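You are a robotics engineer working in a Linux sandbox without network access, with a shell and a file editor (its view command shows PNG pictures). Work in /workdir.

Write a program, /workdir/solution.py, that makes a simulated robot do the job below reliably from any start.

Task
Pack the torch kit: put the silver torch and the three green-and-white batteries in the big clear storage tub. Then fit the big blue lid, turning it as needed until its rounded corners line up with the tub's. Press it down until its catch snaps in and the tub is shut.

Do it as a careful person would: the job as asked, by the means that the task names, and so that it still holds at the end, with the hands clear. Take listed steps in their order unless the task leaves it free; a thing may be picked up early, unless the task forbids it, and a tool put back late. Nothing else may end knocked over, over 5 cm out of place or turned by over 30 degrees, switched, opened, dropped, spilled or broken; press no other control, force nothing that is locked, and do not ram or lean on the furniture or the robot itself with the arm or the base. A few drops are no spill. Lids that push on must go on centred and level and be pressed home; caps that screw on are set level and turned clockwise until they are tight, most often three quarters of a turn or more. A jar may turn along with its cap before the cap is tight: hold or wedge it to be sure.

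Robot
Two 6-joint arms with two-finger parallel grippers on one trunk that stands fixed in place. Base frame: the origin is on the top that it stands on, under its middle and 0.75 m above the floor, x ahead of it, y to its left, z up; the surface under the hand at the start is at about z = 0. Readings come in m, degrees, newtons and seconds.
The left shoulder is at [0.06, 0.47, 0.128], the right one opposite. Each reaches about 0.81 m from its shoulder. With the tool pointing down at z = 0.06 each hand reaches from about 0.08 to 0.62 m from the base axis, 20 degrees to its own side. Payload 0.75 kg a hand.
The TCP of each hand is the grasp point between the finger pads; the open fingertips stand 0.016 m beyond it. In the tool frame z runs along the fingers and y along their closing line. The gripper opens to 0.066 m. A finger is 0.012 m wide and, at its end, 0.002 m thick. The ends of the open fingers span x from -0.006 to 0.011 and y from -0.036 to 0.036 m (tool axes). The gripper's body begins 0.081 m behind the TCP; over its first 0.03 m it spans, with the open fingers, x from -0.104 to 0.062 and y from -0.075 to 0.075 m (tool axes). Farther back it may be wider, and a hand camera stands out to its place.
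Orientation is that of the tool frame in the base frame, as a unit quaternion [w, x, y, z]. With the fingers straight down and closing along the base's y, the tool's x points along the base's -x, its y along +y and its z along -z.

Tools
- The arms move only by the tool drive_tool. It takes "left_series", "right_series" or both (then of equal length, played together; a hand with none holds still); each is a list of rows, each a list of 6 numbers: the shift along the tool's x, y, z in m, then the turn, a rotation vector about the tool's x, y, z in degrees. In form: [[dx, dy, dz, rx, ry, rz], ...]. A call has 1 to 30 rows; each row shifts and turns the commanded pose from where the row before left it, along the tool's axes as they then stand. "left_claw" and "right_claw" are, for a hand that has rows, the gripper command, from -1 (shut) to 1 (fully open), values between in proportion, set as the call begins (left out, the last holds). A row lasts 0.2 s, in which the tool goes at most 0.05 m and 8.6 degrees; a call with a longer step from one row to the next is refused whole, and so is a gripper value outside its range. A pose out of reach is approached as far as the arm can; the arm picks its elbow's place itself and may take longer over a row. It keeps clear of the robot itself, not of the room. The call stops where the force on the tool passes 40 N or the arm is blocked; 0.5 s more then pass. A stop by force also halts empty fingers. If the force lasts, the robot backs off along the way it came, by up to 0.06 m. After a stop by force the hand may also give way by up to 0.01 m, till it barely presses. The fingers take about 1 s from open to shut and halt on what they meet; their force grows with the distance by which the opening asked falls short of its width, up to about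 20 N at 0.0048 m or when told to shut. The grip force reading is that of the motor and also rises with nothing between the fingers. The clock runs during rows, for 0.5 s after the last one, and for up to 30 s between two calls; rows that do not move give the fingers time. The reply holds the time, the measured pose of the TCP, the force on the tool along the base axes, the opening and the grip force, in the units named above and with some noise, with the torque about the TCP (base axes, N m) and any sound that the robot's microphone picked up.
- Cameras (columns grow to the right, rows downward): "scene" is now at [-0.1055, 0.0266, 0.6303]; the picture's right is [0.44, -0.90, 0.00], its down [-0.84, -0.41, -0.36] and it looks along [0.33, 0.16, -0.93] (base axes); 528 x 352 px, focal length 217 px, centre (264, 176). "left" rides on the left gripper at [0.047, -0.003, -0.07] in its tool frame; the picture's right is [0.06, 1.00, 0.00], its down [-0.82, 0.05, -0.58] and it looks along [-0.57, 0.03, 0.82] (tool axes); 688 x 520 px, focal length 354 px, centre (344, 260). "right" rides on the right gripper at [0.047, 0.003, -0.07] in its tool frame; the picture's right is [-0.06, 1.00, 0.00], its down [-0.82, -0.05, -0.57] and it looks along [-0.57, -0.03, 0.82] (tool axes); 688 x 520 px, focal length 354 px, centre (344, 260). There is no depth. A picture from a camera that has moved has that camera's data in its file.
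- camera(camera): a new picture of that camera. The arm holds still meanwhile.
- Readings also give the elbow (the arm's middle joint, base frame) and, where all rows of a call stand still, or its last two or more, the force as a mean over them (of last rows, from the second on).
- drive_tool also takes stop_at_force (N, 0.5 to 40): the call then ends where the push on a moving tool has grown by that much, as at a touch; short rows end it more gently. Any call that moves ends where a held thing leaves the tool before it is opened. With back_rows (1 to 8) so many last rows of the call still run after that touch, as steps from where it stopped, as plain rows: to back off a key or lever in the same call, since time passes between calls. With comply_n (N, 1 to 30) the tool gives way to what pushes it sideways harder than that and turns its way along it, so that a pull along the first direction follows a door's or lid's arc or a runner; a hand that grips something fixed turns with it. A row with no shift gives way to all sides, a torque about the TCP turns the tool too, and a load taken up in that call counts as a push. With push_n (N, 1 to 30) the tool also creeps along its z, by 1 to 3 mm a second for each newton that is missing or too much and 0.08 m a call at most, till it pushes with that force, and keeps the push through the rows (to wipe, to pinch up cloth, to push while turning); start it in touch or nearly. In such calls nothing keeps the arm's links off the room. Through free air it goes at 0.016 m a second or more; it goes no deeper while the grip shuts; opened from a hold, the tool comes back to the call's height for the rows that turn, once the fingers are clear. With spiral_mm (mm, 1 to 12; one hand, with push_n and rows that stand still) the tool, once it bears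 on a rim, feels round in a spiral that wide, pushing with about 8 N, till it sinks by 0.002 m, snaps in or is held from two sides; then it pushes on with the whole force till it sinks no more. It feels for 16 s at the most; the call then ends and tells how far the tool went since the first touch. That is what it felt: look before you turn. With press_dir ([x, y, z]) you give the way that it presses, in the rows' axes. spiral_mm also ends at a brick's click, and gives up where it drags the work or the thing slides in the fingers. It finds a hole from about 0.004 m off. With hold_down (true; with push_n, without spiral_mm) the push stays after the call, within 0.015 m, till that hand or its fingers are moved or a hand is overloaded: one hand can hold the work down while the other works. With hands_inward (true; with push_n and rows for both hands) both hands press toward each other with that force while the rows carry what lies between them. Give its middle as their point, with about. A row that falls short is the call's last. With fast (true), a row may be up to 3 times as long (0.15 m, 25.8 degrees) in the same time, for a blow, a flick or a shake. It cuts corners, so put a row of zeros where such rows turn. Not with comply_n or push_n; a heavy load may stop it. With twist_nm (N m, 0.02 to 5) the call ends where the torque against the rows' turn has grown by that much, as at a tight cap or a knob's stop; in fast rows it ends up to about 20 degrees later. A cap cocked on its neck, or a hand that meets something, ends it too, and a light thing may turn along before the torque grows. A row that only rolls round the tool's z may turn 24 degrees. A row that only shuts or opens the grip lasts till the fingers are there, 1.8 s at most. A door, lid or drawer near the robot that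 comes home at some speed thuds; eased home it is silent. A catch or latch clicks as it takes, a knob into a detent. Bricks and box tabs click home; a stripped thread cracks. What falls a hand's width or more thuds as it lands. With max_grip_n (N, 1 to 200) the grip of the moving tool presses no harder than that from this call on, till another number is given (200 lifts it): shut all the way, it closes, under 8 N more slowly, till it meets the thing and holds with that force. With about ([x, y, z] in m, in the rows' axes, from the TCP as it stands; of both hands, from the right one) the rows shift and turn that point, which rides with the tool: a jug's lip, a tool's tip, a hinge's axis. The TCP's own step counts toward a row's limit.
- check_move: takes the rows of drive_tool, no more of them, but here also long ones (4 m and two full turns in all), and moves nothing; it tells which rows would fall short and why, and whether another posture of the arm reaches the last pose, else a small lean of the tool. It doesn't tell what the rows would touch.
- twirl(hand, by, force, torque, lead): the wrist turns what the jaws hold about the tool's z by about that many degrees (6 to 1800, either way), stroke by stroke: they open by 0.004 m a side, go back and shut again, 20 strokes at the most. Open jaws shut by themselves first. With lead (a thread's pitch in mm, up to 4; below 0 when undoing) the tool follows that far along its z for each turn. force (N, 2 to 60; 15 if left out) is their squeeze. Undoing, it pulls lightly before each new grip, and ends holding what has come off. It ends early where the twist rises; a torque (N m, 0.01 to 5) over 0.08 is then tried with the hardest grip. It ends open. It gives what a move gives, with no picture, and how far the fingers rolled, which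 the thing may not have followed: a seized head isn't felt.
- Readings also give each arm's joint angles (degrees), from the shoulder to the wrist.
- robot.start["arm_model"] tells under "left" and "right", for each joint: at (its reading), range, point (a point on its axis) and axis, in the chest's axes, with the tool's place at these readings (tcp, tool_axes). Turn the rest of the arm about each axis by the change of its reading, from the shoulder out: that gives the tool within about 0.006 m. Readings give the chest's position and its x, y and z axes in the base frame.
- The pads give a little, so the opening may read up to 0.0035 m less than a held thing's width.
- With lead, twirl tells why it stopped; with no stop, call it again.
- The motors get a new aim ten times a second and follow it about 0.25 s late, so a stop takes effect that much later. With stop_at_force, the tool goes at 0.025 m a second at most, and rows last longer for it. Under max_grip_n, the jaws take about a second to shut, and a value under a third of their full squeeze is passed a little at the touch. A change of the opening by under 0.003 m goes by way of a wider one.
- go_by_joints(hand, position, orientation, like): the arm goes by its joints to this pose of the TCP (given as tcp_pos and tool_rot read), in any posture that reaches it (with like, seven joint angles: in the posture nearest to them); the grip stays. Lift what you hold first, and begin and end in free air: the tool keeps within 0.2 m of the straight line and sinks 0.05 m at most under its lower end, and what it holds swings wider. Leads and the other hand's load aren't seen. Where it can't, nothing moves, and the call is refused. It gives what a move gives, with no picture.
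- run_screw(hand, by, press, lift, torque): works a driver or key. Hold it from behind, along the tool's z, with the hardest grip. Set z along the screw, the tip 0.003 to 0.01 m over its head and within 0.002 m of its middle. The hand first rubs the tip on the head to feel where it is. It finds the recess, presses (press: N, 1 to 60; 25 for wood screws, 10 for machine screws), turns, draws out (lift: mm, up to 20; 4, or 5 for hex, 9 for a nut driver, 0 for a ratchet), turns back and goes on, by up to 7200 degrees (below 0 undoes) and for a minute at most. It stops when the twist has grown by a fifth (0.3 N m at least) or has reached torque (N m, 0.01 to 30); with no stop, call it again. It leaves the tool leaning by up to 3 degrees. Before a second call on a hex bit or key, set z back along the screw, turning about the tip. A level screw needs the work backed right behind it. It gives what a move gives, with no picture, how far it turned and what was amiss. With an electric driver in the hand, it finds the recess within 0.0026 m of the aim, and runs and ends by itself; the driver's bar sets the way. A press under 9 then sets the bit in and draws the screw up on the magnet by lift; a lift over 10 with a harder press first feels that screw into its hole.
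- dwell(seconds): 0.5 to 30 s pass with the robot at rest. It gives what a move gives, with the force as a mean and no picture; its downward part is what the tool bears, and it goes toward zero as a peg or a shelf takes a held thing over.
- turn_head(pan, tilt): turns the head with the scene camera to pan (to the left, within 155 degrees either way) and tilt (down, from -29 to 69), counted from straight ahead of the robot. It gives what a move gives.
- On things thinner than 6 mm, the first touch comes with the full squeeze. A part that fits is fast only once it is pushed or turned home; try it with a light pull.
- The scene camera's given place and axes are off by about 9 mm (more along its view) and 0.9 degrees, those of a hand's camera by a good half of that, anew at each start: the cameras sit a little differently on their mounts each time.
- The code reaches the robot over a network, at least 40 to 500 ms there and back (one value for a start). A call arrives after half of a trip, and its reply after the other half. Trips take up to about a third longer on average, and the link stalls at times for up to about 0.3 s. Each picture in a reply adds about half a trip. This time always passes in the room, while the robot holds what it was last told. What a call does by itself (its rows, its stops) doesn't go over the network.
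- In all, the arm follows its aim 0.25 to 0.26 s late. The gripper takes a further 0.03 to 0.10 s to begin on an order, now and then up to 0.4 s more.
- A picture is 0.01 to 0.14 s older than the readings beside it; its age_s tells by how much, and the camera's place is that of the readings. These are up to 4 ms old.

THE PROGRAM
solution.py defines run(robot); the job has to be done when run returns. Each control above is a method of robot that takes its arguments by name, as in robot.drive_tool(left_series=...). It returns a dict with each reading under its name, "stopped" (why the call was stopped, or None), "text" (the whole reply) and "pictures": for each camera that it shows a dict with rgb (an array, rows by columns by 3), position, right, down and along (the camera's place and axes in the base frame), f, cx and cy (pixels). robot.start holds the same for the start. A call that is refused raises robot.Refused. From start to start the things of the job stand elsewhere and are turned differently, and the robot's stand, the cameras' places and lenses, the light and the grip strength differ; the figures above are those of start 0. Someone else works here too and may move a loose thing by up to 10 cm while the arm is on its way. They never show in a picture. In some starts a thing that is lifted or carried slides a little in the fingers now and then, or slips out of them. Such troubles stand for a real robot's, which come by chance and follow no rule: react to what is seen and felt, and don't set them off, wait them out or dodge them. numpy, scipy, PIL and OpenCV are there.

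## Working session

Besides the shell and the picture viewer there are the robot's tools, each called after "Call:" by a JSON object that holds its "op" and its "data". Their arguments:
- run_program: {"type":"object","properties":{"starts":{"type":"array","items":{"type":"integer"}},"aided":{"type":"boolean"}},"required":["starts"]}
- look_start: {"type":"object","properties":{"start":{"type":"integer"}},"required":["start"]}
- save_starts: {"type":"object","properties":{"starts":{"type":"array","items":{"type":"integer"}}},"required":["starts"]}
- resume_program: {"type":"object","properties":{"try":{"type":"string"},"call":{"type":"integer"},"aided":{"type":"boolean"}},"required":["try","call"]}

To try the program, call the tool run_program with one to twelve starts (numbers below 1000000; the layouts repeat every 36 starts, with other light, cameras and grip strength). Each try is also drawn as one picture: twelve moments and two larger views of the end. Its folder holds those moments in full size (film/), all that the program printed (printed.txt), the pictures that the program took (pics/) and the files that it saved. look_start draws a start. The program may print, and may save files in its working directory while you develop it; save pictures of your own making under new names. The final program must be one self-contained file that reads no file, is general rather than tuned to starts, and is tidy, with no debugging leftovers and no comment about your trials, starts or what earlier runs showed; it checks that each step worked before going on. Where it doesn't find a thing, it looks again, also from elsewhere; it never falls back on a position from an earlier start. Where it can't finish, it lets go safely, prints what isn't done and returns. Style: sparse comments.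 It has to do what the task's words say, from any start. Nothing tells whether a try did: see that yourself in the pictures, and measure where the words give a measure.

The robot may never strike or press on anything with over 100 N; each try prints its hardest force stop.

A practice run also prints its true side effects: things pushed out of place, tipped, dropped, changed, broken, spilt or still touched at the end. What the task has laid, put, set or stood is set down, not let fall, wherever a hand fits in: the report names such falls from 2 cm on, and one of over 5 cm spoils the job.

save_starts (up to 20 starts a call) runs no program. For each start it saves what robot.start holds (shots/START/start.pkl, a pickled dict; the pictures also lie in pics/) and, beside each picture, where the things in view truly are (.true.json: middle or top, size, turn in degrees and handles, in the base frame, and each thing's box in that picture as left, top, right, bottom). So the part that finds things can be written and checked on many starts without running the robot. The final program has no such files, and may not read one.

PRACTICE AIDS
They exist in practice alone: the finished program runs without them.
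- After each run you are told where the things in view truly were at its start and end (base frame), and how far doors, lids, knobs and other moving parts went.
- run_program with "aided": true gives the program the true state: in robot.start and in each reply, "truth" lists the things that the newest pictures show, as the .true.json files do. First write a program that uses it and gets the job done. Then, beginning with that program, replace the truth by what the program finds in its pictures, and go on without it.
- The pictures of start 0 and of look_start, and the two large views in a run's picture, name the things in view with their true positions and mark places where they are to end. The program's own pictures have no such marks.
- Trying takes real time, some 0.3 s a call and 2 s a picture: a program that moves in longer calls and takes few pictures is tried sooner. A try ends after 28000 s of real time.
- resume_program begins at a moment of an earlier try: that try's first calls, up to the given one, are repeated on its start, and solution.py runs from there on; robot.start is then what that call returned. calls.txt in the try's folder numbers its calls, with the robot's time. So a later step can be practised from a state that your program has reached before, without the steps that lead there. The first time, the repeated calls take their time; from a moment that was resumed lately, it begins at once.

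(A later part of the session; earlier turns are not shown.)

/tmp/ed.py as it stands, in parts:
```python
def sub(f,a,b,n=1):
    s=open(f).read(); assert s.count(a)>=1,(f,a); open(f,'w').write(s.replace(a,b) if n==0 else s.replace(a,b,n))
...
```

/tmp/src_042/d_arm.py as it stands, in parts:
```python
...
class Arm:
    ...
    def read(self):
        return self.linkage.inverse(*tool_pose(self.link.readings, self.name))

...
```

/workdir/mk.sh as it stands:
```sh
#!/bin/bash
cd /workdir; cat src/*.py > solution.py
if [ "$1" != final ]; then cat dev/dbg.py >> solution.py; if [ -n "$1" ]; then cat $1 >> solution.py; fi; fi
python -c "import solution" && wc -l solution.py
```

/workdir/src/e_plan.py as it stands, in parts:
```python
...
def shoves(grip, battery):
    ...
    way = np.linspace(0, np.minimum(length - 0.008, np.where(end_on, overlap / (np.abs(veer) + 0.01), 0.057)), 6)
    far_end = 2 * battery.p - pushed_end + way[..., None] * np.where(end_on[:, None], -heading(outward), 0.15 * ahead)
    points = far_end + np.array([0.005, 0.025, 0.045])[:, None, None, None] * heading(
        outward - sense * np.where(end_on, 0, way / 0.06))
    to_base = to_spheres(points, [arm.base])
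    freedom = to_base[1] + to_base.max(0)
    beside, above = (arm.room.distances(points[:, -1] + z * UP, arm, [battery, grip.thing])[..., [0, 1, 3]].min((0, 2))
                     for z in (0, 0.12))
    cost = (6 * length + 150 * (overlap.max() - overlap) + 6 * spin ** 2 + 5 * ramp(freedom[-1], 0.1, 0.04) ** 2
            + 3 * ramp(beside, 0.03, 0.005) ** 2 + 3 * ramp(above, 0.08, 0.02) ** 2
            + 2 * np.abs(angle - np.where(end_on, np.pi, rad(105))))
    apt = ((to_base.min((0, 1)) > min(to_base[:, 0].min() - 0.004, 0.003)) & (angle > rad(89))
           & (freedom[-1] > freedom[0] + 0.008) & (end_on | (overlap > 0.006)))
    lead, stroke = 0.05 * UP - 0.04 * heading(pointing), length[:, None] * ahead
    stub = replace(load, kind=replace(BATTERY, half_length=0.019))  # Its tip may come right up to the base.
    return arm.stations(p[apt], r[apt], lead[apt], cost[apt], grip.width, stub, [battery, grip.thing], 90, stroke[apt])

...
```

```bash
cd /workdir; python - <<'E'
exec(open('/tmp/ed.py').read())
sub(e,"150 * (overlap.max() - overlap) + 6 * spin ** 2","0.02 / overlap - 1.25 + 6 * spin ** 2")
E
cat src/a_geom.py src/d_arm.py
```

```text
"""Packs a torch and three batteries into a clear tub, then fits its lid and presses it shut."""
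import re
from collections import Counter
from contextlib import contextmanager
from dataclasses import dataclass, replace
from functools import cache, lru_cache, partial
from itertools import product
from typing import Callable

import cv2
import numpy as np
from scipy import ndimage, optimize
from scipy.spatial import cKDTree
from scipy.spatial.distance import cdist
from scipy.spatial.transform import Rotation

rad = np.radians
UP = np.array([0.0, 0.0, 1.0])
DOWN = np.diag([-1.0, 1.0, -1.0])

# Tub and lid are rounded squares; their rings are given as (half width, height).
SQUARENESS = 3.1
TUB_RINGS = ((0.1206, 0.1085), (0.1206, 0.095), (0.0947, 0.0037), (0.0639, 0.0031))
LID_RINGS = ((0.1285, 0.0), (0.1285, 0.005), (0.125, 0.014))
TUB_TOP, TUB_FLOOR = 0.1085, 0.004
LID_SEAT, LID_TOP, LID_PANEL, LID_RIM = 0.100, 0.014, 0.004, 0.120


# ---------------------------------------------------------------- geometry

def turn(axis, angle):
    """Rotation matrices about x, y or z for any array of angles."""
    angle = np.asarray(angle, float)
    k = "xyz".index(axis)
    i, j = (k + 1) % 3, (k + 2) % 3
    m = np.zeros(angle.shape + (3, 3))
    m[..., k, k] = 1
    m[..., i, i] = m[..., j, j] = np.cos(angle)
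    m[..., j, i] = np.sin(angle)
    m[..., i, j] = -np.sin(angle)
    return m


def attitude(yaw, roll=0.0, pitch=0.0):
    """Tool pointing down, turned by yaw, leaned across its jaws by roll and along them by pitch."""
    return turn("z", yaw) @ DOWN @ turn("x", roll) @ turn("y", pitch)


def rotvec(m):
    return Rotation.from_matrix(m).as_rotvec()


def matrix(v):
    return Rotation.from_rotvec(v).as_matrix()


def wrap(angle, period=2 * np.pi):
    return (angle + period / 2) % period - period / 2


def norm(v):
    return np.linalg.norm(v, axis=-1)


def heading(angle):
    return np.stack([np.cos(angle), np.sin(angle), np.zeros_like(angle, float)], -1)


def grid(*values):
    return [g.ravel() for g in np.meshgrid(*values, indexing="ij")]


def to_segment(points, a, b):
    ab = b - a
    t = np.clip(((points - a) * ab).sum(-1) / ((ab * ab).sum(-1) + 1e-12), 0, 1)
    return norm(points - a - t[..., None] * ab)


def ramp(value, low, high):
    return np.clip((value - low) / (high - low), 0, 1)


def girth(x, y):
    """Half width of the rounded square that passes through a point."""
    return (np.abs(x) ** SQUARENESS + np.abs(y) ** SQUARENESS) ** (1 / SQUARENESS)


def ring(half, z, count=120):
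    out = heading((np.arange(count) + 0.5) * 2 * np.pi / count)
    return out * (half / girth(out[:, 0], out[:, 1]))[:, None] + z * UP


def yaw_of(r):
    return np.arctan2(r[..., 1, 0], r[..., 0, 0])


def squared(r, like):
    """The axes of a square thing, turned by quarters to come nearest to some others."""
    return r @ turn("z", np.round(yaw_of(r.T @ like) / (np.pi / 2)) * np.pi / 2)


def line(p0, r0, p1, r1, shares):
    """Poses along the straight way between two poses."""
    shares = np.asarray(shares, float)[:, None]
    return p0 + shares * (p1 - p0), r0 @ matrix(shares * rotvec(r0.T @ r1))


class Linkage:
    """Kinematics of one arm. Angles: azimuth, upper arm, elbow, forearm roll, wrist bend, tool roll."""

    def __init__(self, model, chest):
        used = [0, 1, 3, 4, 5, 6]
        points = np.array(model["point"])[used] + chest
        tcp = np.array(model["tcp"]) + chest
        self.shoulder = points[1]
        self.upper = norm(points[2] - points[1])
        self.fore = norm(points[4] - points[2])
        self.hand = norm(tcp - points[4])
        q = self.inverse(tcp, np.array(model["tool_axes"]).T)
        sign = np.sign((self.axes(q) * np.array(model["axis"])[used]).sum(-1))
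        travel = rad(np.array(model["range"])[used] - np.array(model["at"])[used, None])
        ends = q[:, None] + sign[:, None] * travel
        self.low, self.high = ends.min(1) + rad(3), ends.max(1) - rad(3)
        self.low[2], self.low[4] = rad(30), rad(15)

    def joints(self, q):
        plane = turn("z", q[..., 0])
        elbow = self.shoulder + self.upper * (plane @ turn("y", q[..., 1]))[..., 2]
        forearm = plane @ turn("y", q[..., 1] + q[..., 2])
        return elbow, elbow + self.fore * forearm[..., 2], forearm

    def forward(self, q):
        _, wrist, forearm = self.joints(q)
        r = forearm @ turn("z", q[..., 3]) @ turn("y", q[..., 4]) @ turn("z", q[..., 5])
        return wrist + self.hand * r[..., 2], r

    def axes(self, q):
        forearm = self.joints(q)[2]
        bend = forearm @ turn("z", q[3])
        return np.array([UP, forearm[:, 1], forearm[:, 1], forearm[:, 2], bend[:, 1], self.forward(q)[1][:, 2]])

    def inverse(self, p, r):
        w = p - self.hand * r[..., 2] - self.shoulder
        azimuth = np.arctan2(w[..., 1], w[..., 0])
        cos = ((w * w).sum(-1) - self.upper ** 2 - self.fore ** 2) / (2 * self.upper * self.fore)
        elbow = np.arccos(np.clip(cos, -1, 1))
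        upper = np.arctan2(norm(w[..., :2]), w[..., 2]) - np.arctan2(
            self.fore * np.sin(elbow), self.upper + self.fore * np.cos(elbow))
        m = np.swapaxes(turn("z", azimuth) @ turn("y", upper + elbow), -1, -2) @ r
        return np.stack([azimuth, upper, elbow, np.arctan2(m[..., 1, 2], m[..., 0, 2]),
                         np.arccos(np.clip(m[..., 2, 2], -1, 1)), np.arctan2(m[..., 2, 1], -m[..., 2, 0])], -1)

    def links(self, q):
        """Points along the outer half of the upper arm and along the forearm."""
        elbow, wrist, _ = (part[:, None] for part in self.joints(q))
        shares = np.arange(0, 1, 0.2)[:, None]
        return np.concatenate([elbow + (self.shoulder - elbow) * shares[1:3], elbow + (wrist - elbow) * shares], 1)

    def stretch(self, q):
        """How far the wrist stands ahead of the first axis."""
        return self.upper * np.sin(q[..., 1]) + self.fore * np.sin(q[..., 1] + q[..., 2])

    def spare(self, q):
        """The angle left to the nearest limit."""
        return np.minimum(np.minimum(q - self.low, self.high - q).min(-1), (self.stretch(q) - 0.07) / self.fore)


# ---------------------------------------------------------------- motion

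# A joint stays behind its aim by its friction; the upper arm's friction and sag grow per metre of stretch.
PLAY, STRETCH_PLAY, STRETCH_SAG = rad([0.25, 0.2, 0.45, 0.2, 0.3, 0.3]), rad(2.2), rad(-4.0)
UPPER_ARM = np.eye(6)[1]
STRETCHED = rad(62)  # With a straighter elbow, the force reading is mostly friction and the arm is soft.
REST = rad([0, -33, 100, 0, 108, 0])


class Trouble(Exception):
    """A step went wrong and may be tried again."""


@contextmanager
def attempt(otherwise):
    try:
        yield
    except (Trouble, ValueError, IndexError) as trouble:
        print(f"{otherwise}: {trouble}")


class Link:
    """Calls the robot, keeps its latest readings and counts the snaps that it hears."""

    def __init__(self, robot):
        self.robot, self.readings, self.snaps = robot, robot.start, 0

    def call(self, control, **arguments):
        try:
            reply = getattr(self.robot, control)(**arguments)
        except self.robot.Refused as refusal:
            raise Trouble(f"{control} was refused: {refusal}")
        self.snaps += bool(re.search(r"heard:.*(snap|click)", reply["text"]))
        if "time_s" in reply:
            self.readings = reply
        return reply

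    def picture(self, eye):
        return Picture(eye, self.call("camera", camera=eye.name)["pictures"][eye.name])


@dataclass
class Station:
    """A pose to work in, the straight way down to it, and a stroke to be made from there."""
    arm: "Arm"
    p: np.ndarray
    r: np.ndarray
    lead: np.ndarray
    stroke: np.ndarray
    cost: float

    @property
    def entry(self):
        return self.arm.linkage.inverse(self.p + self.lead, self.r)

    def above(self, height):
        return self.p + self.lead * height / self.lead[2], self.r


class Arm:
    """Works in true angles, which differ from the readings by the offsets that its camera has revealed."""

    def __init__(self, name, link, room, rng):
        start = link.readings
        self.name, self.link, self.room, self.rng = name, link, room, rng
        self.linkage = Linkage(start["arm_model"][name], np.array(start["chest position"]))
        self.eye = Eye(name, start, self.linkage)
        self.base = BASE + [*self.linkage.shoulder[:2], 0, 0]
        self.aim = self.read
        self.load = None
        self.margin = 0.035

    @property
    def read(self):
        return self.linkage.inverse(*tool_pose(self.link.readings, self.name))

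    @property
    def q(self):
        return self.read + self.eye.error[:6]

    @property
    def pose(self):
        return self.linkage.forward(self.q)

    @property
    def held(self):
        return absolute(self.load, *self.pose)

    @property
    def width(self):
        return self.link.readings[self.name + "_width"]

    def radius(self, points):
        return norm((points - self.linkage.shoulder)[..., :2])

    def spheres(self, q=None):
        """The arm as an obstacle for the other one."""
        q = (self.q if q is None else q)[None]
        hand = np.vstack([finger_spheres(self.width)[::3], PALM, WRIST] + [thing_spheres(t) for t in [self.load] if t])
        links = self.linkage.links(q)[0]
        return np.vstack([np.column_stack([carried(hand, *self.linkage.forward(q))[0], hand[:, 3] + 0.015]),
                          np.column_stack([links, np.full(len(links), LINK + 0.015)])])

    def gaps(self, q, droop=0.0):
        return self.room.gaps(self, q, self.width, self.load, droop=droop)

    def look(self):
        return self.link.picture(self.eye)

    def rows(self, aims):
        p, r = self.linkage.forward(np.asarray(aims))
        back = np.swapaxes(r[:-1], 1, 2)
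        return np.hstack([(back @ np.diff(p, axis=0)[..., None])[..., 0], np.degrees(rotvec(back @ r[1:]))]).tolist()

    def play(self, aims, opening=None, **options):
        if opening is not None:
            options[self.name + "_claw"] = float(2 * opening / OPEN - 1)
        stopped = self.link.call("drive_tool", **{self.name + "_series": self.rows(aims)}, **options)["stopped"]
        self.aim = self.read if stopped else aims[-1]
        if stopped and "as much as was asked" not in stopped:
            raise Trouble(stopped)
        return bool(stopped)

    def drive(self, path, **options):
        """Follows postures, leading each joint by its play. Tells whether a touch ended the move."""
        for first in range(0, len(path), 30):
            part = np.vstack([self.read, path[first:first + 30] - self.eye.error[:6]])
            stretch = self.linkage.stretch(part)[:, None] * UPPER_ARM
            sag, plays = STRETCH_SAG * stretch, PLAY + STRETCH_PLAY * stretch
            slack = [np.clip(self.aim - self.read - sag[0], -plays[0], plays[0])]
            for step, play in zip(np.diff(part, axis=0), plays[1:]):
                slack.append(np.clip(slack[-1] + 8 * step, -play, play))
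            if self.play(part + sag + slack, **options):
                return True
            if self.miss(*self.linkage.forward(part[-1] + self.eye.error[:6])) > 0.04:
                raise Trouble(f"the {self.name} arm fell short")
        return False

    def miss(self, p, r):
        here, axes = self.pose
        return norm(p - here) + 0.1 * norm(rotvec(r @ axes.T))

    def grip(self, opening, rows=5):
        self.play([self.aim] * (rows + 1), opening)

    def settle(self, p, r, within=0.001):
        goal = self.linkage.inverse(p, r)
        for _ in range(4):
            if self.miss(p, r) < within:
                break
            self.drive(np.linspace(self.q, goal, 3)[1:])

    def slide(self, p, r, step=0.005, **options):
        """Moves the tool along a straight line."""
        here, axes = self.pose
        count = int(max(norm(p - here), 0.25 * norm(rotvec(r @ axes.T))) / step) + 1
        return self.drive(self.linkage.inverse(*line(here, axes, p, r, np.arange(1, count + 1) / count)), **options)

    def lower(self, p, r, step=0.005, force=20):
        """Slides down until something resists. Friction also trips the force stop, so a firmer step tests each stop."""
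        def stopped(goal, step, force):
            return self.slide(goal, r, step, **{"stop_at_force": force} if self.q[2] > STRETCHED else {})

        while stopped(p, step, force):
            here, least = self.pose[0], np.interp(self.radius(p), [0.25, 0.5], [0.005, 0.009])
            probe = (p - here) * min(1, np.clip(0.4, least / norm(p - here), 2 * least / norm(p - here)))
            stopped(here + probe, 0.002, 26)
            if probe[2] > -0.003 or self.pose[0][2] - here[2] > 0.4 * probe[2]:
                self.relax()
                break
        return self.pose[0][2] - p[2]

    def relax(self):
        if self.miss(*self.linkage.forward(self.aim + self.eye.error[:6])) > 0.001:
            self.play(np.linspace(self.aim, self.read, 3))

    def touch(self, p, r):
        """Comes to rest on a surface that is expected at a pose. Tells how much higher it lies."""
        short = self.lower(p - 0.003 * UP, r, 0.002, 13) - 0.003
        self.relax()
        return short

    def centre(self, p, r):
        """Makes good what the fingertips have skidded on the table. Tells how far they still are from a pose."""
        if norm((self.pose[0] - p)[:2]) > 0.0035:
            self.settle(np.array([*p[:2], self.pose[0][2]]), r, 0.003)
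        return norm((self.pose[0] - p)[:2])

    def press(self, force):
        """Leans straight down until the force has grown by so much, then eases off."""
        start, (p, r) = self.aim, self.linkage.forward(self.aim)
        if not self.play(self.linkage.inverse(p - np.arange(0, 0.04, 0.002)[:, None] * UP, r), stop_at_force=force):
            self.play(np.linspace(self.aim, start, 6))

    def sweep(self, states, to_angles, step):
        """Goes through waypoints, easing into and out of each."""
        path = []
        for a, b in zip(states, states[1:]):
            p, r = self.linkage.forward(to_angles(np.linspace(a, b, 20)))
            turns = norm(rotvec(np.swapaxes(r[:-1], 1, 2) @ r[1:]))
            count = int(1.5 * 19 * np.maximum(norm(np.diff(p, axis=0)), 0.28 * turns).max() / step) + 2
            shares = np.arange(1, count + 1)[:, None] / count
            if norm(b - a) > 1e-9:
                path.append(to_angles(a + (b - a) * shares ** 2 * (3 - 2 * shares)))
        if path:
            self.drive(np.vstack(path))

    def go(self, goal):
        for droop in (1.0, 0.6, 0.3, 0.0) if self.load else (0.0,):
            way = route(self.q, goal, partial(self.gaps, droop=droop), JOINT_SCALE, self.margin, self.rng)
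            if way:
                return self.sweep([self.q, *way], lambda q: q, 0.025 if self.load else 0.036)
        raise Trouble(f"no free way for the {self.name} arm")

    def level_angles(self, load, states):
        """Postures that hold a load level at states of x, y, z and yaw."""
        r = turn("z", states[..., 3]) @ load.r.T
        return self.linkage.inverse(states[..., :3] - r @ load.p, r)

    def level_route(self, load, start, goal, ignore=()):
        """Waypoints on which a load stays level between two of its poses."""
        def gaps(states):
            return self.room.gaps(self, self.level_angles(load, states), 0.02, load, ignore)

        yaw = yaw_of(start.r)
        ends = np.array([[*start.p, yaw], [*goal.p, yaw + wrap(yaw_of(goal.r) - yaw)]])
        able = np.delete(gaps(ends), TO_WALL, 1).min() > -0.004
        way = able and route(*ends, gaps, LEVEL_SCALE, self.margin, self.rng)
        return way and [ends[0], *way]

    def carry(self, goal):
        way = self.level_route(self.load, self.held, goal)
        if not way:
            raise Trouble(f"no free way for the {self.load.kind.name}")
        self.slide(*self.linkage.forward(self.level_angles(self.load, way[0])))
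        self.sweep(way, lambda states: self.level_angles(self.load, states), 0.015)

    def holding(self, goal):
        """The tool pose that puts the load at a pose."""
        r = goal.r @ self.load.r.T
        return goal.p - r @ self.load.p, r

    def rise(self, least=0.0):
        """Goes straight up, as far as there is room, until whatever may hang from the fingers would clear the tub."""
        p, r = self.pose
        height = max(TUB_TOP + 0.03 + (self.load.kind.hang + self.load.kind.half_width if self.load else 0.03), least)
        path = self.linkage.inverse(p + np.arange(0, max(height - p[2], 0.001), 0.012)[:, None] * UP, r)
        gaps = self.gaps(path)
        free = np.cumprod((gaps > np.minimum(gaps[0] - 0.003, self.margin)).all(1)).astype(bool)
        self.drive(path[free][1:])

    def rest(self):
        if norm((self.q - REST) * JOINT_SCALE) > 0.02:
            self.go(REST)

    def reaches(self, station, opening):
        """Asks the robot whether its own body leaves room for a station near its base."""
        if self.radius(station.p) > 0.19:
            return True
        if abs(self.width - opening) > 0.004:
            self.grip(opening)
        work = self.linkage.inverse(station.p - 0.003 * UP + np.linspace(0, station.stroke, 6), station.r)
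        rows = self.rows(np.vstack([np.linspace(self.q, station.entry, 6), work]) - self.eye.error[:6])
        last_short = re.search(r"(\d+) \(row", self.link.call("check_move", **{self.name + "_series": rows})["text"])
        return not last_short or int(last_short[1]) < 6

    def stations(self, p, r, lead, cost, opening, load=None, ignore=(), keep=120, stroke=0.0):
        """Those of many poses that are free along their leads and a stroke, the cheapest and roomiest first."""
        def crowding(gaps):
            return np.where(gaps.min(-1) > 0.002, (3 * ramp(gaps, COMFORT, 0.002) ** 2).sum(-1), np.inf)

        def gaps(q):
            return self.room.gaps(self, q, opening, load, ignore, on_table=True)

        lead, stroke = np.broadcast_to(lead, p.shape), np.broadcast_to(stroke, p.shape)
        q, entry = self.linkage.inverse(p, r), self.linkage.inverse(p + lead, r)
        cost = cost + 2 * ramp(entry[:, 2], rad(60), rad(30))
        able = np.flatnonzero(np.minimum(self.linkage.spare(q), self.linkage.spare(entry)) > -0.04)
        able = able[np.argsort(cost[able])[:25 * keep]]
        if not len(able):
            return []
        rough = cost[able] + crowding(gaps(q[able]))
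        found = []
        for i in able[np.argsort(rough)[:min(keep, np.isfinite(rough).sum())]]:
            shifts = np.vstack([np.linspace(0, way, 9) for way in (lead[i], stroke[i]) if way.any()])
            tight = crowding(gaps(self.linkage.inverse(p[i] + shifts, r[i])).min(0))
            travel = 0.5 * norm((entry[i] - self.q) * JOINT_SCALE)
            found.append(Station(self, p[i], r[i], lead[i], stroke[i], cost[i] + tight + travel))
        return sorted((station for station in found if np.isfinite(station.cost)), key=lambda s: s.cost)

    def viewpoints(self, target, distances, slants, ignore=()):
        """Free postures from which the camera sees a point above the fingertips, and how clear each view is."""
        azimuth, spin, slant, distance = self.rng.uniform(
            [-np.pi, -np.pi, rad(slants[0]), distances[0]], [np.pi, np.pi, rad(slants[1]), distances[1]], (2500, 4)).T
        frame = turn("z", azimuth) @ turn("y", slant)
        r = frame @ turn("z", spin) @ DOWN @ turn("y", rad(16))
        away = distance[:, None] * frame[..., 2]
        q = self.linkage.inverse(target + away - r @ self.eye.mount[0], r)
        keep = np.flatnonzero(self.linkage.spare(q) > 0.03)
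        if len(keep):
            keep = keep[self.gaps(q[keep]).min(1) > self.margin]
        sight = target + np.linspace(0.15, 0.9, 8)[:, None] * away[keep, None]
        return q[keep], self.room.distances(sight, self, ignore)[..., 1:].min((1, 2), initial=1)

    def view(self, target, distances, slants, ignore=(), near=None):
        """Takes a picture of a point from a posture near the present or the given one."""
        q, clear = self.viewpoints(target, distances, slants, ignore)
        if not len(q):
            raise Trouble(f"no viewpoint for the {self.name} camera")
        travel = norm((q - (self.q if near is None else near)) * JOINT_SCALE)
        askew = self.linkage.forward(q)[1][:, 2, 1] ** 2
        self.go(q[np.argmin(travel + askew + 0.3 * ramp(clear, 0.04, 0))])
        return self.look()
```

```bash
cd /workdir; cat src/b_vision.py
```

```text
# ---------------------------------------------------------------- vision

class Eye:
    """A camera and its errors: six joint offsets of the arm that bears it, then the mount's shift and turn."""

    def __init__(self, name, start, linkage=None):
        self.name, self.linkage = name, linkage
        self.error = np.zeros(12)
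        self.spread = np.repeat([rad(2.0), 0.012, rad(1.0)], [6, 3, 3])
        if linkage:
            self.spread = np.repeat([rad(0.7), rad(2.0), 0.004, 0.008, rad(0.5)], [3, 3, 2, 1, 3])
            p, r = tool_pose(start, name)
            position, axes = camera_pose(start["pictures"][name])
            self.mount = r.T @ (position - p), r.T @ axes

    def true_pose(self, position, axes, error):
        if self.linkage:
            r = axes @ self.mount[1].T
            p = position - r @ self.mount[0]
            p, r = self.linkage.forward(self.linkage.inverse(p, r) + error[:6])
            position, axes = p + r @ self.mount[0], r @ self.mount[1]
        return position + axes @ error[6:9], axes @ matrix(error[9:])


def tool_pose(reply, hand):
    w, x, y, z = reply[hand + "_tool_rot"]
    return np.array(reply[hand + "_tcp_pos"]), Rotation.from_quat([x, y, z, w]).as_matrix()


def camera_pose(data):
    return np.array(data["position"]), matrix(rotvec(np.array([data["right"], data["down"], data["along"]]).T))


def feature(method):
    """A map of how well each pixel fits a material. Only those of the latest pictures are kept."""
    return property(lru_cache(2)(method))


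class Picture:
    def __init__(self, eye, data):
        self.eye, self.read = eye, camera_pose(data)
        self.f, self.centre = data["f"], np.array([data["cx"], data["cy"]]) - 0.5
        rgb = cv2.GaussianBlur(np.asarray(data["rgb"], np.float32), (0, 0), 0.7)
        wood = (rgb[..., 2] < 0.5 * rgb[..., 1]) & (rgb[..., 0] > rgb[..., 1])
        if wood.mean() > 0.05:
            red, green, _ = np.median(rgb[wood], axis=0)
            rgb = rgb * np.clip([95 / red, 68 / green, 68 / green], 0.6, 1.6).astype(np.float32)
        self.rgb = rgb + 1
        self.r, self.g, self.b = np.moveaxis(self.rgb, -1, 0)
        self.place()

    def place(self):
        self.position, self.axes = self.eye.true_pose(*self.read, self.eye.error)

    def project(self, points):
        local = (points - self.position) @ self.axes
        return self.f * local[..., :2] / np.maximum(local[..., 2:], 1e-3) + self.centre

    def covers(self, points):
        pixels = self.project(points)
        return ((pixels > 0) & (pixels < self.rgb.shape[1::-1])).all(-1)

    def sample(self, image, pixels):
        pixels = np.clip(pixels, -9, 9999).astype(np.float32)
        return cv2.remap(image, pixels[..., 0], pixels[..., 1], cv2.INTER_LINEAR)

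    def flatten(self, name, xs, ys, z):
        """A feature map seen from above, on the plane at height z; indexed by x, then y."""
        x, y = np.meshgrid(xs, ys, indexing="ij")
        return self.sample(getattr(self, name), self.project(np.stack([x, y, np.full_like(x, z)], -1)))

    @feature
    def wood(self):
        return ramp(self.b / self.g, 0.7, 0.5) * ramp(self.r / self.g, 1.1, 1.25) * (1 - self.orange)

    @feature
    def orange(self):
        return ramp(self.r / (self.g + 3), 1.52, 1.66) * ramp(self.r, 35, 50)

    @feature
    def green(self):
        return ramp((self.g - np.maximum(self.r, self.b)) / (self.g + 15), 0.02, 0.18)

    @feature
    def white(self):
        return ramp(np.minimum(self.r, self.b), 45, 125)

    @feature
    def silver(self):
        return ramp(self.b / self.r, 0.5, 1.1) * ramp(self.r, 35, 60)

    @feature
    def blue(self):
        return ramp((self.b - self.r) / (self.r + self.g + self.b + 20), 0.2, 0.36) * ramp(self.b / self.g, 1.1, 1.35)

    @feature
    def ridge(self):
        return ramp(self.brighter(2 * round(self.f / 90) + 1), 3, 25)

    @feature
    def gleam(self):
        return ramp(self.brighter(int(self.f / 6)), 5, 50)

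    @feature
    def upright_edge(self):
        log = cv2.GaussianBlur(np.log(self.rgb + 8), (0, 0), 2.5)
        down, right = map(norm, np.gradient(np.dstack([log[..., 2] - log[..., 0], 0.5 * log[..., 1]]), axis=(0, 1)))
        return ramp(right - 1.5 * down, 0.001, 0.012)

    def brighter(self, size):
        return cv2.morphologyEx(self.b.copy(), cv2.MORPH_TOPHAT, np.ones((size, size), np.uint8))


def contrast(distance, band, surround=1.0, side=True):
    """Weights that favour the inside of an outline (distance below 0) and disfavour a band around it."""
    inside = ramp(distance, 0.001, -0.001)
    around = (1 - inside) * ramp(distance, band + 0.001, band - 0.001) * side
    return inside / inside.sum() - surround * around / around.sum()


def tub_pattern(u, v):
    rim, _, floor, inner = (np.abs(girth(u, v) - half) for half, _ in TUB_RINGS)
    return [("ridge", 0.102, contrast(rim - 0.005, 0.012, 0.5)),
            ("ridge", 0.0035, contrast(np.minimum(floor, inner) - 0.004, 0.01, 0.5))]


def lid_pattern(u, v):
    return [("blue", 0.007, contrast(girth(u, v) - LID_RINGS[0][0], 0.025))]


def torch_radius(u):
    return np.interp(u, [0.022, 0.047], [0.0147, 0.022])


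def torch_pattern(u, v, name="silver"):
    distance = np.maximum(np.abs(v) - torch_radius(u), np.abs(u) - 0.084)
    return [(name, 0.019, contrast(distance, 0.012, side=side)) for side in (v > 0, v < 0)]


def battery_pattern(u, v):
    def part(middle, half):
        return contrast(np.maximum(np.abs(v) - 0.0072, np.abs(u - middle) - half), 0.005, 0.7)
    return [("green", 0.007, part(0.0135, 0.011)), ("white", 0.007, part(-0.0115, 0.014))]


def rim_points(picture, p, r, reach):
    """Points of the tub's rings, and where the picture shows the bright line of each."""
    model = np.array([ring(*size) for size in TUB_RINGS]) @ r.T + p
    pixels = picture.project(model)
    normals = outward(pixels)
    lines = picture.project(np.array([ring(*size, 500) for size in TUB_RINGS]) @ r.T + p)
    apart = np.array([cKDTree(np.delete(lines, k, 0).reshape(-1, 2)).query(pixels[k])[0] for k in range(4)])
    model, pixels, normals = (a[apart > picture.f / 65] for a in (model, pixels, normals))
    steps, colours = profiles(picture, pixels, normals, reach)
    light = colours[..., 2]
    middle, before, after = light[:, 12:-12], light[:, :-24], light[:, 24:]
    strength = 2 * middle - light[:, 2:-22] - light[:, 22:-2] - 6 * (steps / reach) ** 2
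    seen = (middle - np.maximum(before, after) > 3) & (colours[:, 12:-12, 0] > 0.55 * middle)
    return strongest(model, pixels, normals, steps, strength, seen & (np.minimum(before, after) > 5))


def outline_points(picture, p, r, reach):
    """Points of the lid's silhouette, and where the blue ends in the picture."""
    model = np.array([ring(*size) for size in LID_RINGS]) @ r.T + p
    pixels = picture.project(model)
    normals = outward(pixels)[1]
    outer = (pixels * normals).sum(-1).argmax(0), np.arange(len(normals))
    steps, colours = profiles(picture, pixels[outer], normals, reach)
    blue = (colours[..., 2] - colours[..., 0]) / (colours.sum(-1) + 20)
    edge = (colours[..., 2] - 2.6 * colours[..., 0]) / (colours[..., 2] + 2.6 * colours[..., 0] + 250)
    seen = (blue[:, :-24] > 0.28) & (blue[:, :-24] - blue[:, 24:] > 0.17) & (colours[:, 24:].sum(-1) > 75)
    return strongest(model[outer], pixels[outer], normals, steps, (edge[:, 9:-15] - edge[:, 15:-9]) * seen, seen)


def outward(pixels):
    along = np.roll(pixels, -1, -2) - np.roll(pixels, 1, -2)
    normals = along[..., ::-1] * [1, -1] / (norm(along)[..., None] + 1e-9)
    return normals * np.sign((normals * (pixels - pixels.mean(-2, keepdims=True))).sum())


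def profiles(picture, pixels, normals, reach):
    steps = np.arange(-reach - 3, reach + 3.01, 0.25)
    across = pixels[:, None] + steps[:, None] * normals[:, None]
    along = normals[:, None, ::-1] * [1, -1]
    if not len(pixels):
        return steps[12:-12], np.zeros((0, len(steps), 3))
    colours = np.mean([picture.sample(picture.rgb, across + k * along) for k in (-1.5, 0, 1.5)], 0) - 1
    return steps[12:-12], ndimage.gaussian_filter1d(colours, 1.5, axis=1)


def strongest(model, pixels, normals, steps, strength, seen):
    best = strength.argmax(1)
    keep = seen[np.arange(len(best)), best] & (best > 0) & (best < len(steps) - 1)
    return model[keep], (pixels + steps[best, None] * normals)[keep], normals[keep]


@dataclass(frozen=True)
class Kind:
    name: str
    pattern: Callable
    half_length: float
    period: float
    step: float
    least_score: float
    edges: Callable = None
    half_width: float = 0.0
    height: float = 0.0
    mark: float = 0.0
    hang: float = 0.035


TUB = Kind("tub", tub_pattern, 0.14, np.pi / 2, 0.004, 0.2, rim_points)
LID = Kind("lid", lid_pattern, 0.15, np.pi / 2, 0.005, 0.5, outline_points)
TORCH = Kind("torch", torch_pattern, 0.084, 2 * np.pi, 0.002, 0.5, half_width=0.0147, height=0.018, hang=0.135)
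BATTERY = Kind("battery", battery_pattern, 0.025, 2 * np.pi, 0.001, 0.3, half_width=0.007, height=0.007, mark=0.0135)
SEEN_IN_TUB = {TORCH: replace(TORCH, pattern=partial(torch_pattern, name="gleam"), least_score=0.28),
               BATTERY: replace(BATTERY, least_score=0.4)}


@dataclass(eq=False)
class Thing:
    kind: Kind
    p: np.ndarray
    r: np.ndarray
    score: float = 0.0
    information: np.ndarray = None


def relative(thing, p, r):
    return replace(thing, p=r.T @ (thing.p - p), r=r.T @ thing.r)


def absolute(thing, p, r):
    return replace(thing, p=p + r @ thing.p, r=r @ thing.r)


def lying(thing):
    return Thing(thing.kind, np.array([*thing.p[:2], thing.kind.height]), turn("z", yaw_of(thing.r)), thing.score)


def search(picture, kind, low, high, coarse=1, lift=0.0, strict=1.0):
    """All places between two corners where a kind of thing seems to lie, the likeliest first."""
    step = kind.step * coarse
    pad = int((1.15 * kind.half_length + 0.012) / step)
    xs, ys = (np.arange(a - pad * step, b + pad * step, step) for a, b in zip(low[:2], high[:2]))
    u, v = np.mgrid[-pad:pad + 1, -pad:pad + 1] * step
    maps = [picture.flatten(name, xs, ys, z + lift) for name, z, _ in kind.pattern(u, v)]
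    yaws = np.arange(0, kind.period - 1e-6, rad(6 * coarse))
    scores = np.ones((len(yaws), len(xs), len(ys)), np.float32)
    for score, c, s in zip(scores, np.cos(yaws), np.sin(yaws)):
        for flat, (_, _, weights) in zip(maps, kind.pattern(c * u + s * v, c * v - s * u)):
            score *= np.maximum(cv2.filter2D(flat, -1, weights.astype(np.float32)), 0) ** (1 / len(maps))
    scores = scores[:, pad:-pad, pad:-pad]
    best = scores.max(0)
    peaks = np.argwhere((best == ndimage.maximum_filter(best, 9)) & (best > strict * kind.least_score))
    found = []
    for i, j in sorted(peaks, key=lambda at: -best[tuple(at)])[:12]:
        k = scores[:, i, j].argmax()
        a, b, c = scores[np.arange(k - 1, k + 2) % len(yaws), i, j]
        yaw = yaws[k] + yaws[1] * (a - c) / (2 * (a - 2 * b + c) - 1e-9)
        found.append(Thing(kind, np.array([xs[i + pad], ys[j + pad], kind.height + lift]), turn("z", yaw), float(b)))
    return distinct(found)


def distinct(things):
    """Drops the weaker of two finds whose middles or marks coincide."""
    kept = []
    for thing in sorted(things, key=lambda thing: -thing.score):
        if all(norm(thing.p - other.p + u * (thing.r - other.r)[:, 0]) > 0.45 * thing.kind.half_length
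               for other in kept for u in (0, thing.kind.mark)):
            kept.append(thing)
    return kept


def agreement(picture, thing):
    """How well the part of a thing that is in view matches where it is believed to lie."""
    u, v = np.mgrid[-0.1:0.1:0.001, -0.04:0.04:0.001]
    scores = []
    for name, z, weights in thing.kind.pattern(u, v):
        points = np.stack([u, v, np.full_like(u, z - thing.kind.height)], -1) @ thing.r.T + thing.p
        seen, values = picture.covers(points), picture.sample(getattr(picture, name), picture.project(points))
        inside, around = (np.average(values, weights=seen * np.maximum(w, 0) + 1e-12) for w in (weights, -weights))
        scores.append(inside - around)
    return min(scores)


def swung(picture, load, p, r):
    """Whether a held torch has swung down in the jaws, by its outline: the sign of its low end along the tool's x."""
    pivot, slide, sink, aside = grid(rad(np.arange(-126, 127, 7)), np.arange(-0.081, 0.082, 0.009),
                                     [-0.002, 0.002, 0.006], np.arange(-0.004, 0.0041, 0.0007))
    axes, offset = turn("y", pivot) @ load.r, load.p @ load.r[:, 0]
    middles = np.column_stack([0 * sink, aside, sink]) + slide[:, None] * axes[..., 0]
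    u = np.linspace(-1, 1, 40)[:, None] * TORCH.half_length
    score = -12 * np.abs(pivot) - 300 * np.abs(slide - offset)
    for side in (-1, 1):
        outline = middles[:, None] + u * axes[:, None, :, 0] + 1.02 * torch_radius(u) * [0, side, 0]
        pixels = picture.project(p + outline @ r.T)
        rows = np.clip(pixels[..., 1], 0, picture.project(p + r @ [0.006, 0, TIP])[1] - 8)
        score += ((picture.sample(picture.upright_edge, pixels) - 0.25) * np.abs(np.gradient(rows, axis=1))).sum(1)
    best, level = score.argmax(), (np.abs(pivot) < rad(31)) & (np.abs(slide - offset) < 0.025)
    axis = r @ axes[best, :, 0]
    return np.sign(-axis[2] * axis[:2] @ r[:2, 0]) * (score[best] > score[level].max() + 30)


def fit(thing, pictures, shift, tilt, reaches=(8, 5, 3, 2, 2), upright=False):
    """Refines the pose of the tub or lid on its edges; the score is the number of edge points that agree."""
    spread = np.repeat([shift, tilt], 3) * ([1, 1, 1e-3, 1e-3, 1e-3, 1] if upright else 1)
    p, r = thing.p, thing.r
    for reach in reaches:
        matches = [thing.kind.edges(picture, p, r, reach) for picture in pictures]
        models = [(points - p) @ r for points, _, _ in matches]
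        for _ in range(3):
            misses, slopes = [], []
            for picture, model, (_, pixels, normals) in zip(pictures, models, matches):
                arms = model @ r.T
                seen = picture.project(p + arms)
                depth = (p + arms - picture.position) @ picture.axes[:, 2]
                lean = (normals * (seen - picture.centre)).sum(-1) / picture.f
                slope = np.column_stack([normals, -lean]) @ picture.axes.T * (picture.f / depth)[:, None]
                misses.append((normals * (seen - pixels)).sum(-1))
                slopes.append(np.hstack([slope, np.cross(arms, slope)]))
            miss, slope = np.concatenate(misses), np.vstack(slopes)
            weight = 1 / (1 + (miss / (0.25 * reach)) ** 2) / (0.3 * reach) ** 2
            information = slope.T @ (weight[:, None] * slope)
            strayed = np.concatenate([p - thing.p, rotvec(r @ thing.r.T)])
            change = -np.linalg.solve(information + np.diag(spread ** -2.0),
                                      slope.T @ (weight * miss) + strayed / spread ** 2)
            p, r = p + change[:3], matrix(change[3:]) @ r
    return Thing(thing.kind, p, r, float((np.abs(miss) < 0.7).sum()), information)


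def sight_tub(picture, guess, rng):
    """The tub's pose as one picture shows it, errors of the camera included. Its rings are easily mixed up."""
    starts = [guess] + search(picture, TUB, guess.p - 0.12, guess.p + 0.12, strict=0.4)[:2]
    best = max((fit(start, [picture], 0.02, rad(5), (10, 7, 5, 3, 2)) for start in starts), key=lambda t: t.score)
    for k in range(18):
        start, lean = best if k % 2 else starts[:2][-1], matrix(rng.normal(0, rad(3.5), 3))
        start = Thing(TUB, start.p + 0.05 * (UP - lean @ UP) + rng.normal(0, 0.005, 3), lean @ start.r)
        best = max(best, fit(start, [picture], 0.02, rad(5), (7, 5, 3, 2)), key=lambda t: t.score)
    return fit(best, [picture], 0.02, rad(5), (3, 2, 2))


@dataclass
class Sighting:
    picture: Picture
    seen: Thing
    landmark: Thing

    @property
    def sound(self):
        return self.seen.kind is not TUB or self.seen.score > 0.42 * self.picture.f


def calibrate(sightings):
    """Finds the errors of cameras and arms, and the places of the landmarks, that make all sightings agree."""
    eyes = list(dict.fromkeys(each.picture.eye for each in sightings))
    marks = list(dict.fromkeys(each.landmark for each in sightings))
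    spread, count = np.concatenate([eye.spread for eye in eyes] + [np.ones(3 * len(marks))]), 12 * len(eyes)
    first = np.concatenate([eye.error for eye in eyes] + [[*mark.p[:2], yaw_of(mark.r)] for mark in marks]) / spread
    noise = np.diag(np.repeat([0.0012, rad(0.3)], 3) ** 2)
    local = [relative(each.seen, each.picture.position, each.picture.axes) for each in sightings]
    whiten = [np.linalg.inv(np.linalg.cholesky(4 * np.linalg.inv(each.seen.information + np.eye(6)) + noise))
              for each in sightings]

    @cache
    def seen_with(index, error):
        picture = sightings[index].picture
        return absolute(local[index], *picture.eye.true_pose(*picture.read, np.array(error)))

    def unpack(scaled):
        x = scaled * spread
        return dict(zip(eyes, x[:count].reshape(-1, 12))), dict(zip(marks, x[count:].reshape(-1, 3)))

    def misses(scaled):
        errors, places = unpack(scaled)
        out = [scaled[:count], (scaled - first)[count:]]
        for index, (each, weights) in enumerate(zip(sightings, whiten)):
            seen, (x, y, yaw) = seen_with(index, tuple(errors[each.picture.eye])), places[each.landmark]
            miss = weights @ [*seen.p - [x, y, seen.kind.height], -seen.r[1, 2], seen.r[0, 2],
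                              wrap(yaw_of(seen.r) - yaw, seen.kind.period)]
            out.append(each.sound * miss / (1 + miss @ miss / 9) ** 0.3)
        return np.concatenate(out)

    errors, places = unpack(optimize.least_squares(misses, first, x_scale="jac", ftol=1e-5).x)
    for eye, error in errors.items():
        eye.error = error
    for mark, (x, y, yaw) in places.items():
        mark.p, mark.r = np.array([x, y, mark.kind.height]), turn("z", yaw)
    for each, seen in zip(sightings, local):
        each.picture.place()
        each.seen = absolute(seen, each.picture.position, each.picture.axes)


def sight(guess, pictures, upright=True):
    """The tub or lid near where it was, or wherever it has been moved to from there."""
    kind, starts = guess.kind, [guess]
    for picture in pictures:
        starts += search(picture, kind, guess.p - 0.13, guess.p + 0.13, lift=guess.p[2])[:1]
    fits = [fit(start, pictures, 0.01, rad(3), (12, 8, 5, 3, 2, 2), upright) for start in starts]
    best = max(fits, key=lambda thing: thing.score)
    return replace(best, r=squared(best.r, guess.r))


def tumbled(guesses, pictures, rng):
    """The lid near one of some guesses, however it is tilted."""
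    def refined(start):
        return fit(start, pictures, 0.04, rad(20), (16, 12, 8, 5, 3, 2, 2))

    best = max(map(refined, guesses), key=lambda lid: lid.score)
    for k in range(40):
        start = best if k % 2 else guesses[k // 2 % len(guesses)]
        start = Thing(LID, start.p + rng.normal(0, 0.008, 3), matrix(rng.normal(0, rad(16), 3)) @ start.r)
        best = max(best, refined(start), key=lambda lid: lid.score)
    return best


def spot(picture, kind, centre, reach, lift=0.0):
    """Torches or batteries near a point."""
    found = []
    for rough in search(picture, kind, centre - reach, centre + reach, 2, lift, 0.8):
        found += search(picture, kind, rough.p - 8 * kind.step, rough.p + 8 * kind.step, 1, lift)[:1]
    return distinct([on_axis(thing, picture) if kind.mark else thing for thing in found])


def on_axis(battery, picture):
    """The colours of a battery are seen on its upper side, which stands above its axis."""
    along, across, down = (battery.p - picture.position) @ battery.r
    slant = np.clip([along / np.hypot(across, down), across / -down, 0], -1.5, 1.5)
    return replace(battery, p=battery.p - battery.r @ (slant * [0.0066, 0.0029, 0]))


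def wall_in(pictures):
    """The wall stands a little behind the far edge of the wood."""
    xs, ys = np.arange(0.7, 0.2, -0.002), np.arange(-0.55, 0.55, 0.01)
    wood = ndimage.binary_opening(np.max([p.flatten("wood", xs, ys, 0) for p in pictures], 0) > 0.5, np.ones((5, 2)))
    return np.percentile(xs[wood.argmax(0)][wood.any(0)], 70) + 0.024 if wood.any() else None


def clutter_in(picture, wall):
    """Spheres around things that are partly orange. A long streak on the table's plane is something tall."""
    xs, ys = np.arange(-0.1, 0.7, 0.003), np.arange(-0.9, 0.9, 0.003)
    cells = np.stack(np.meshgrid(xs, ys, indexing="ij"), -1)
    orange, white = (picture.flatten(name, xs, ys, 0.01) > 0.5 for name in ("orange", "white"))
    labels, count = ndimage.label(ndimage.binary_opening(orange))
    clutter = []
    for blob in (labels == label for label in range(1, count + 1)):
        away = norm(cells[blob] - picture.position[:2])
        foot = cells[blob][away < away.min() + 0.05].mean(0)
        if blob.sum() < 25 or foot[0] > wall or abs(foot[1]) > 0.68:
            continue
        if blob.sum() > 300:
            body = [[*foot + [behind, 0], z, 0.037] for behind in (0, 0.025) for z in (0.03, 0.07, 0.11, 0.15)]
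            clutter.append(np.array([*body, [*foot, 0.19, 0.05]]))
        else:
            joined = ndimage.binary_dilation(blob | white, iterations=2) & (norm(cells - foot) < 0.05)
            blob = ndimage.binary_propagation(blob, mask=joined) & (blob | white)
            clutter.append(np.array([[*cell, 0.007, 0.004] for cell in [foot, *cells[::3, ::3][blob[::3, ::3]]]]))
    return clutter
```

```bash
cd /workdir; ./mk.sh; awk 'length>120' src/*.py | head; python -c "import ast;ast.parse(open('solution.py').read())"; cp -r src /tmp/src_043
```

```text
2168 solution.py
```

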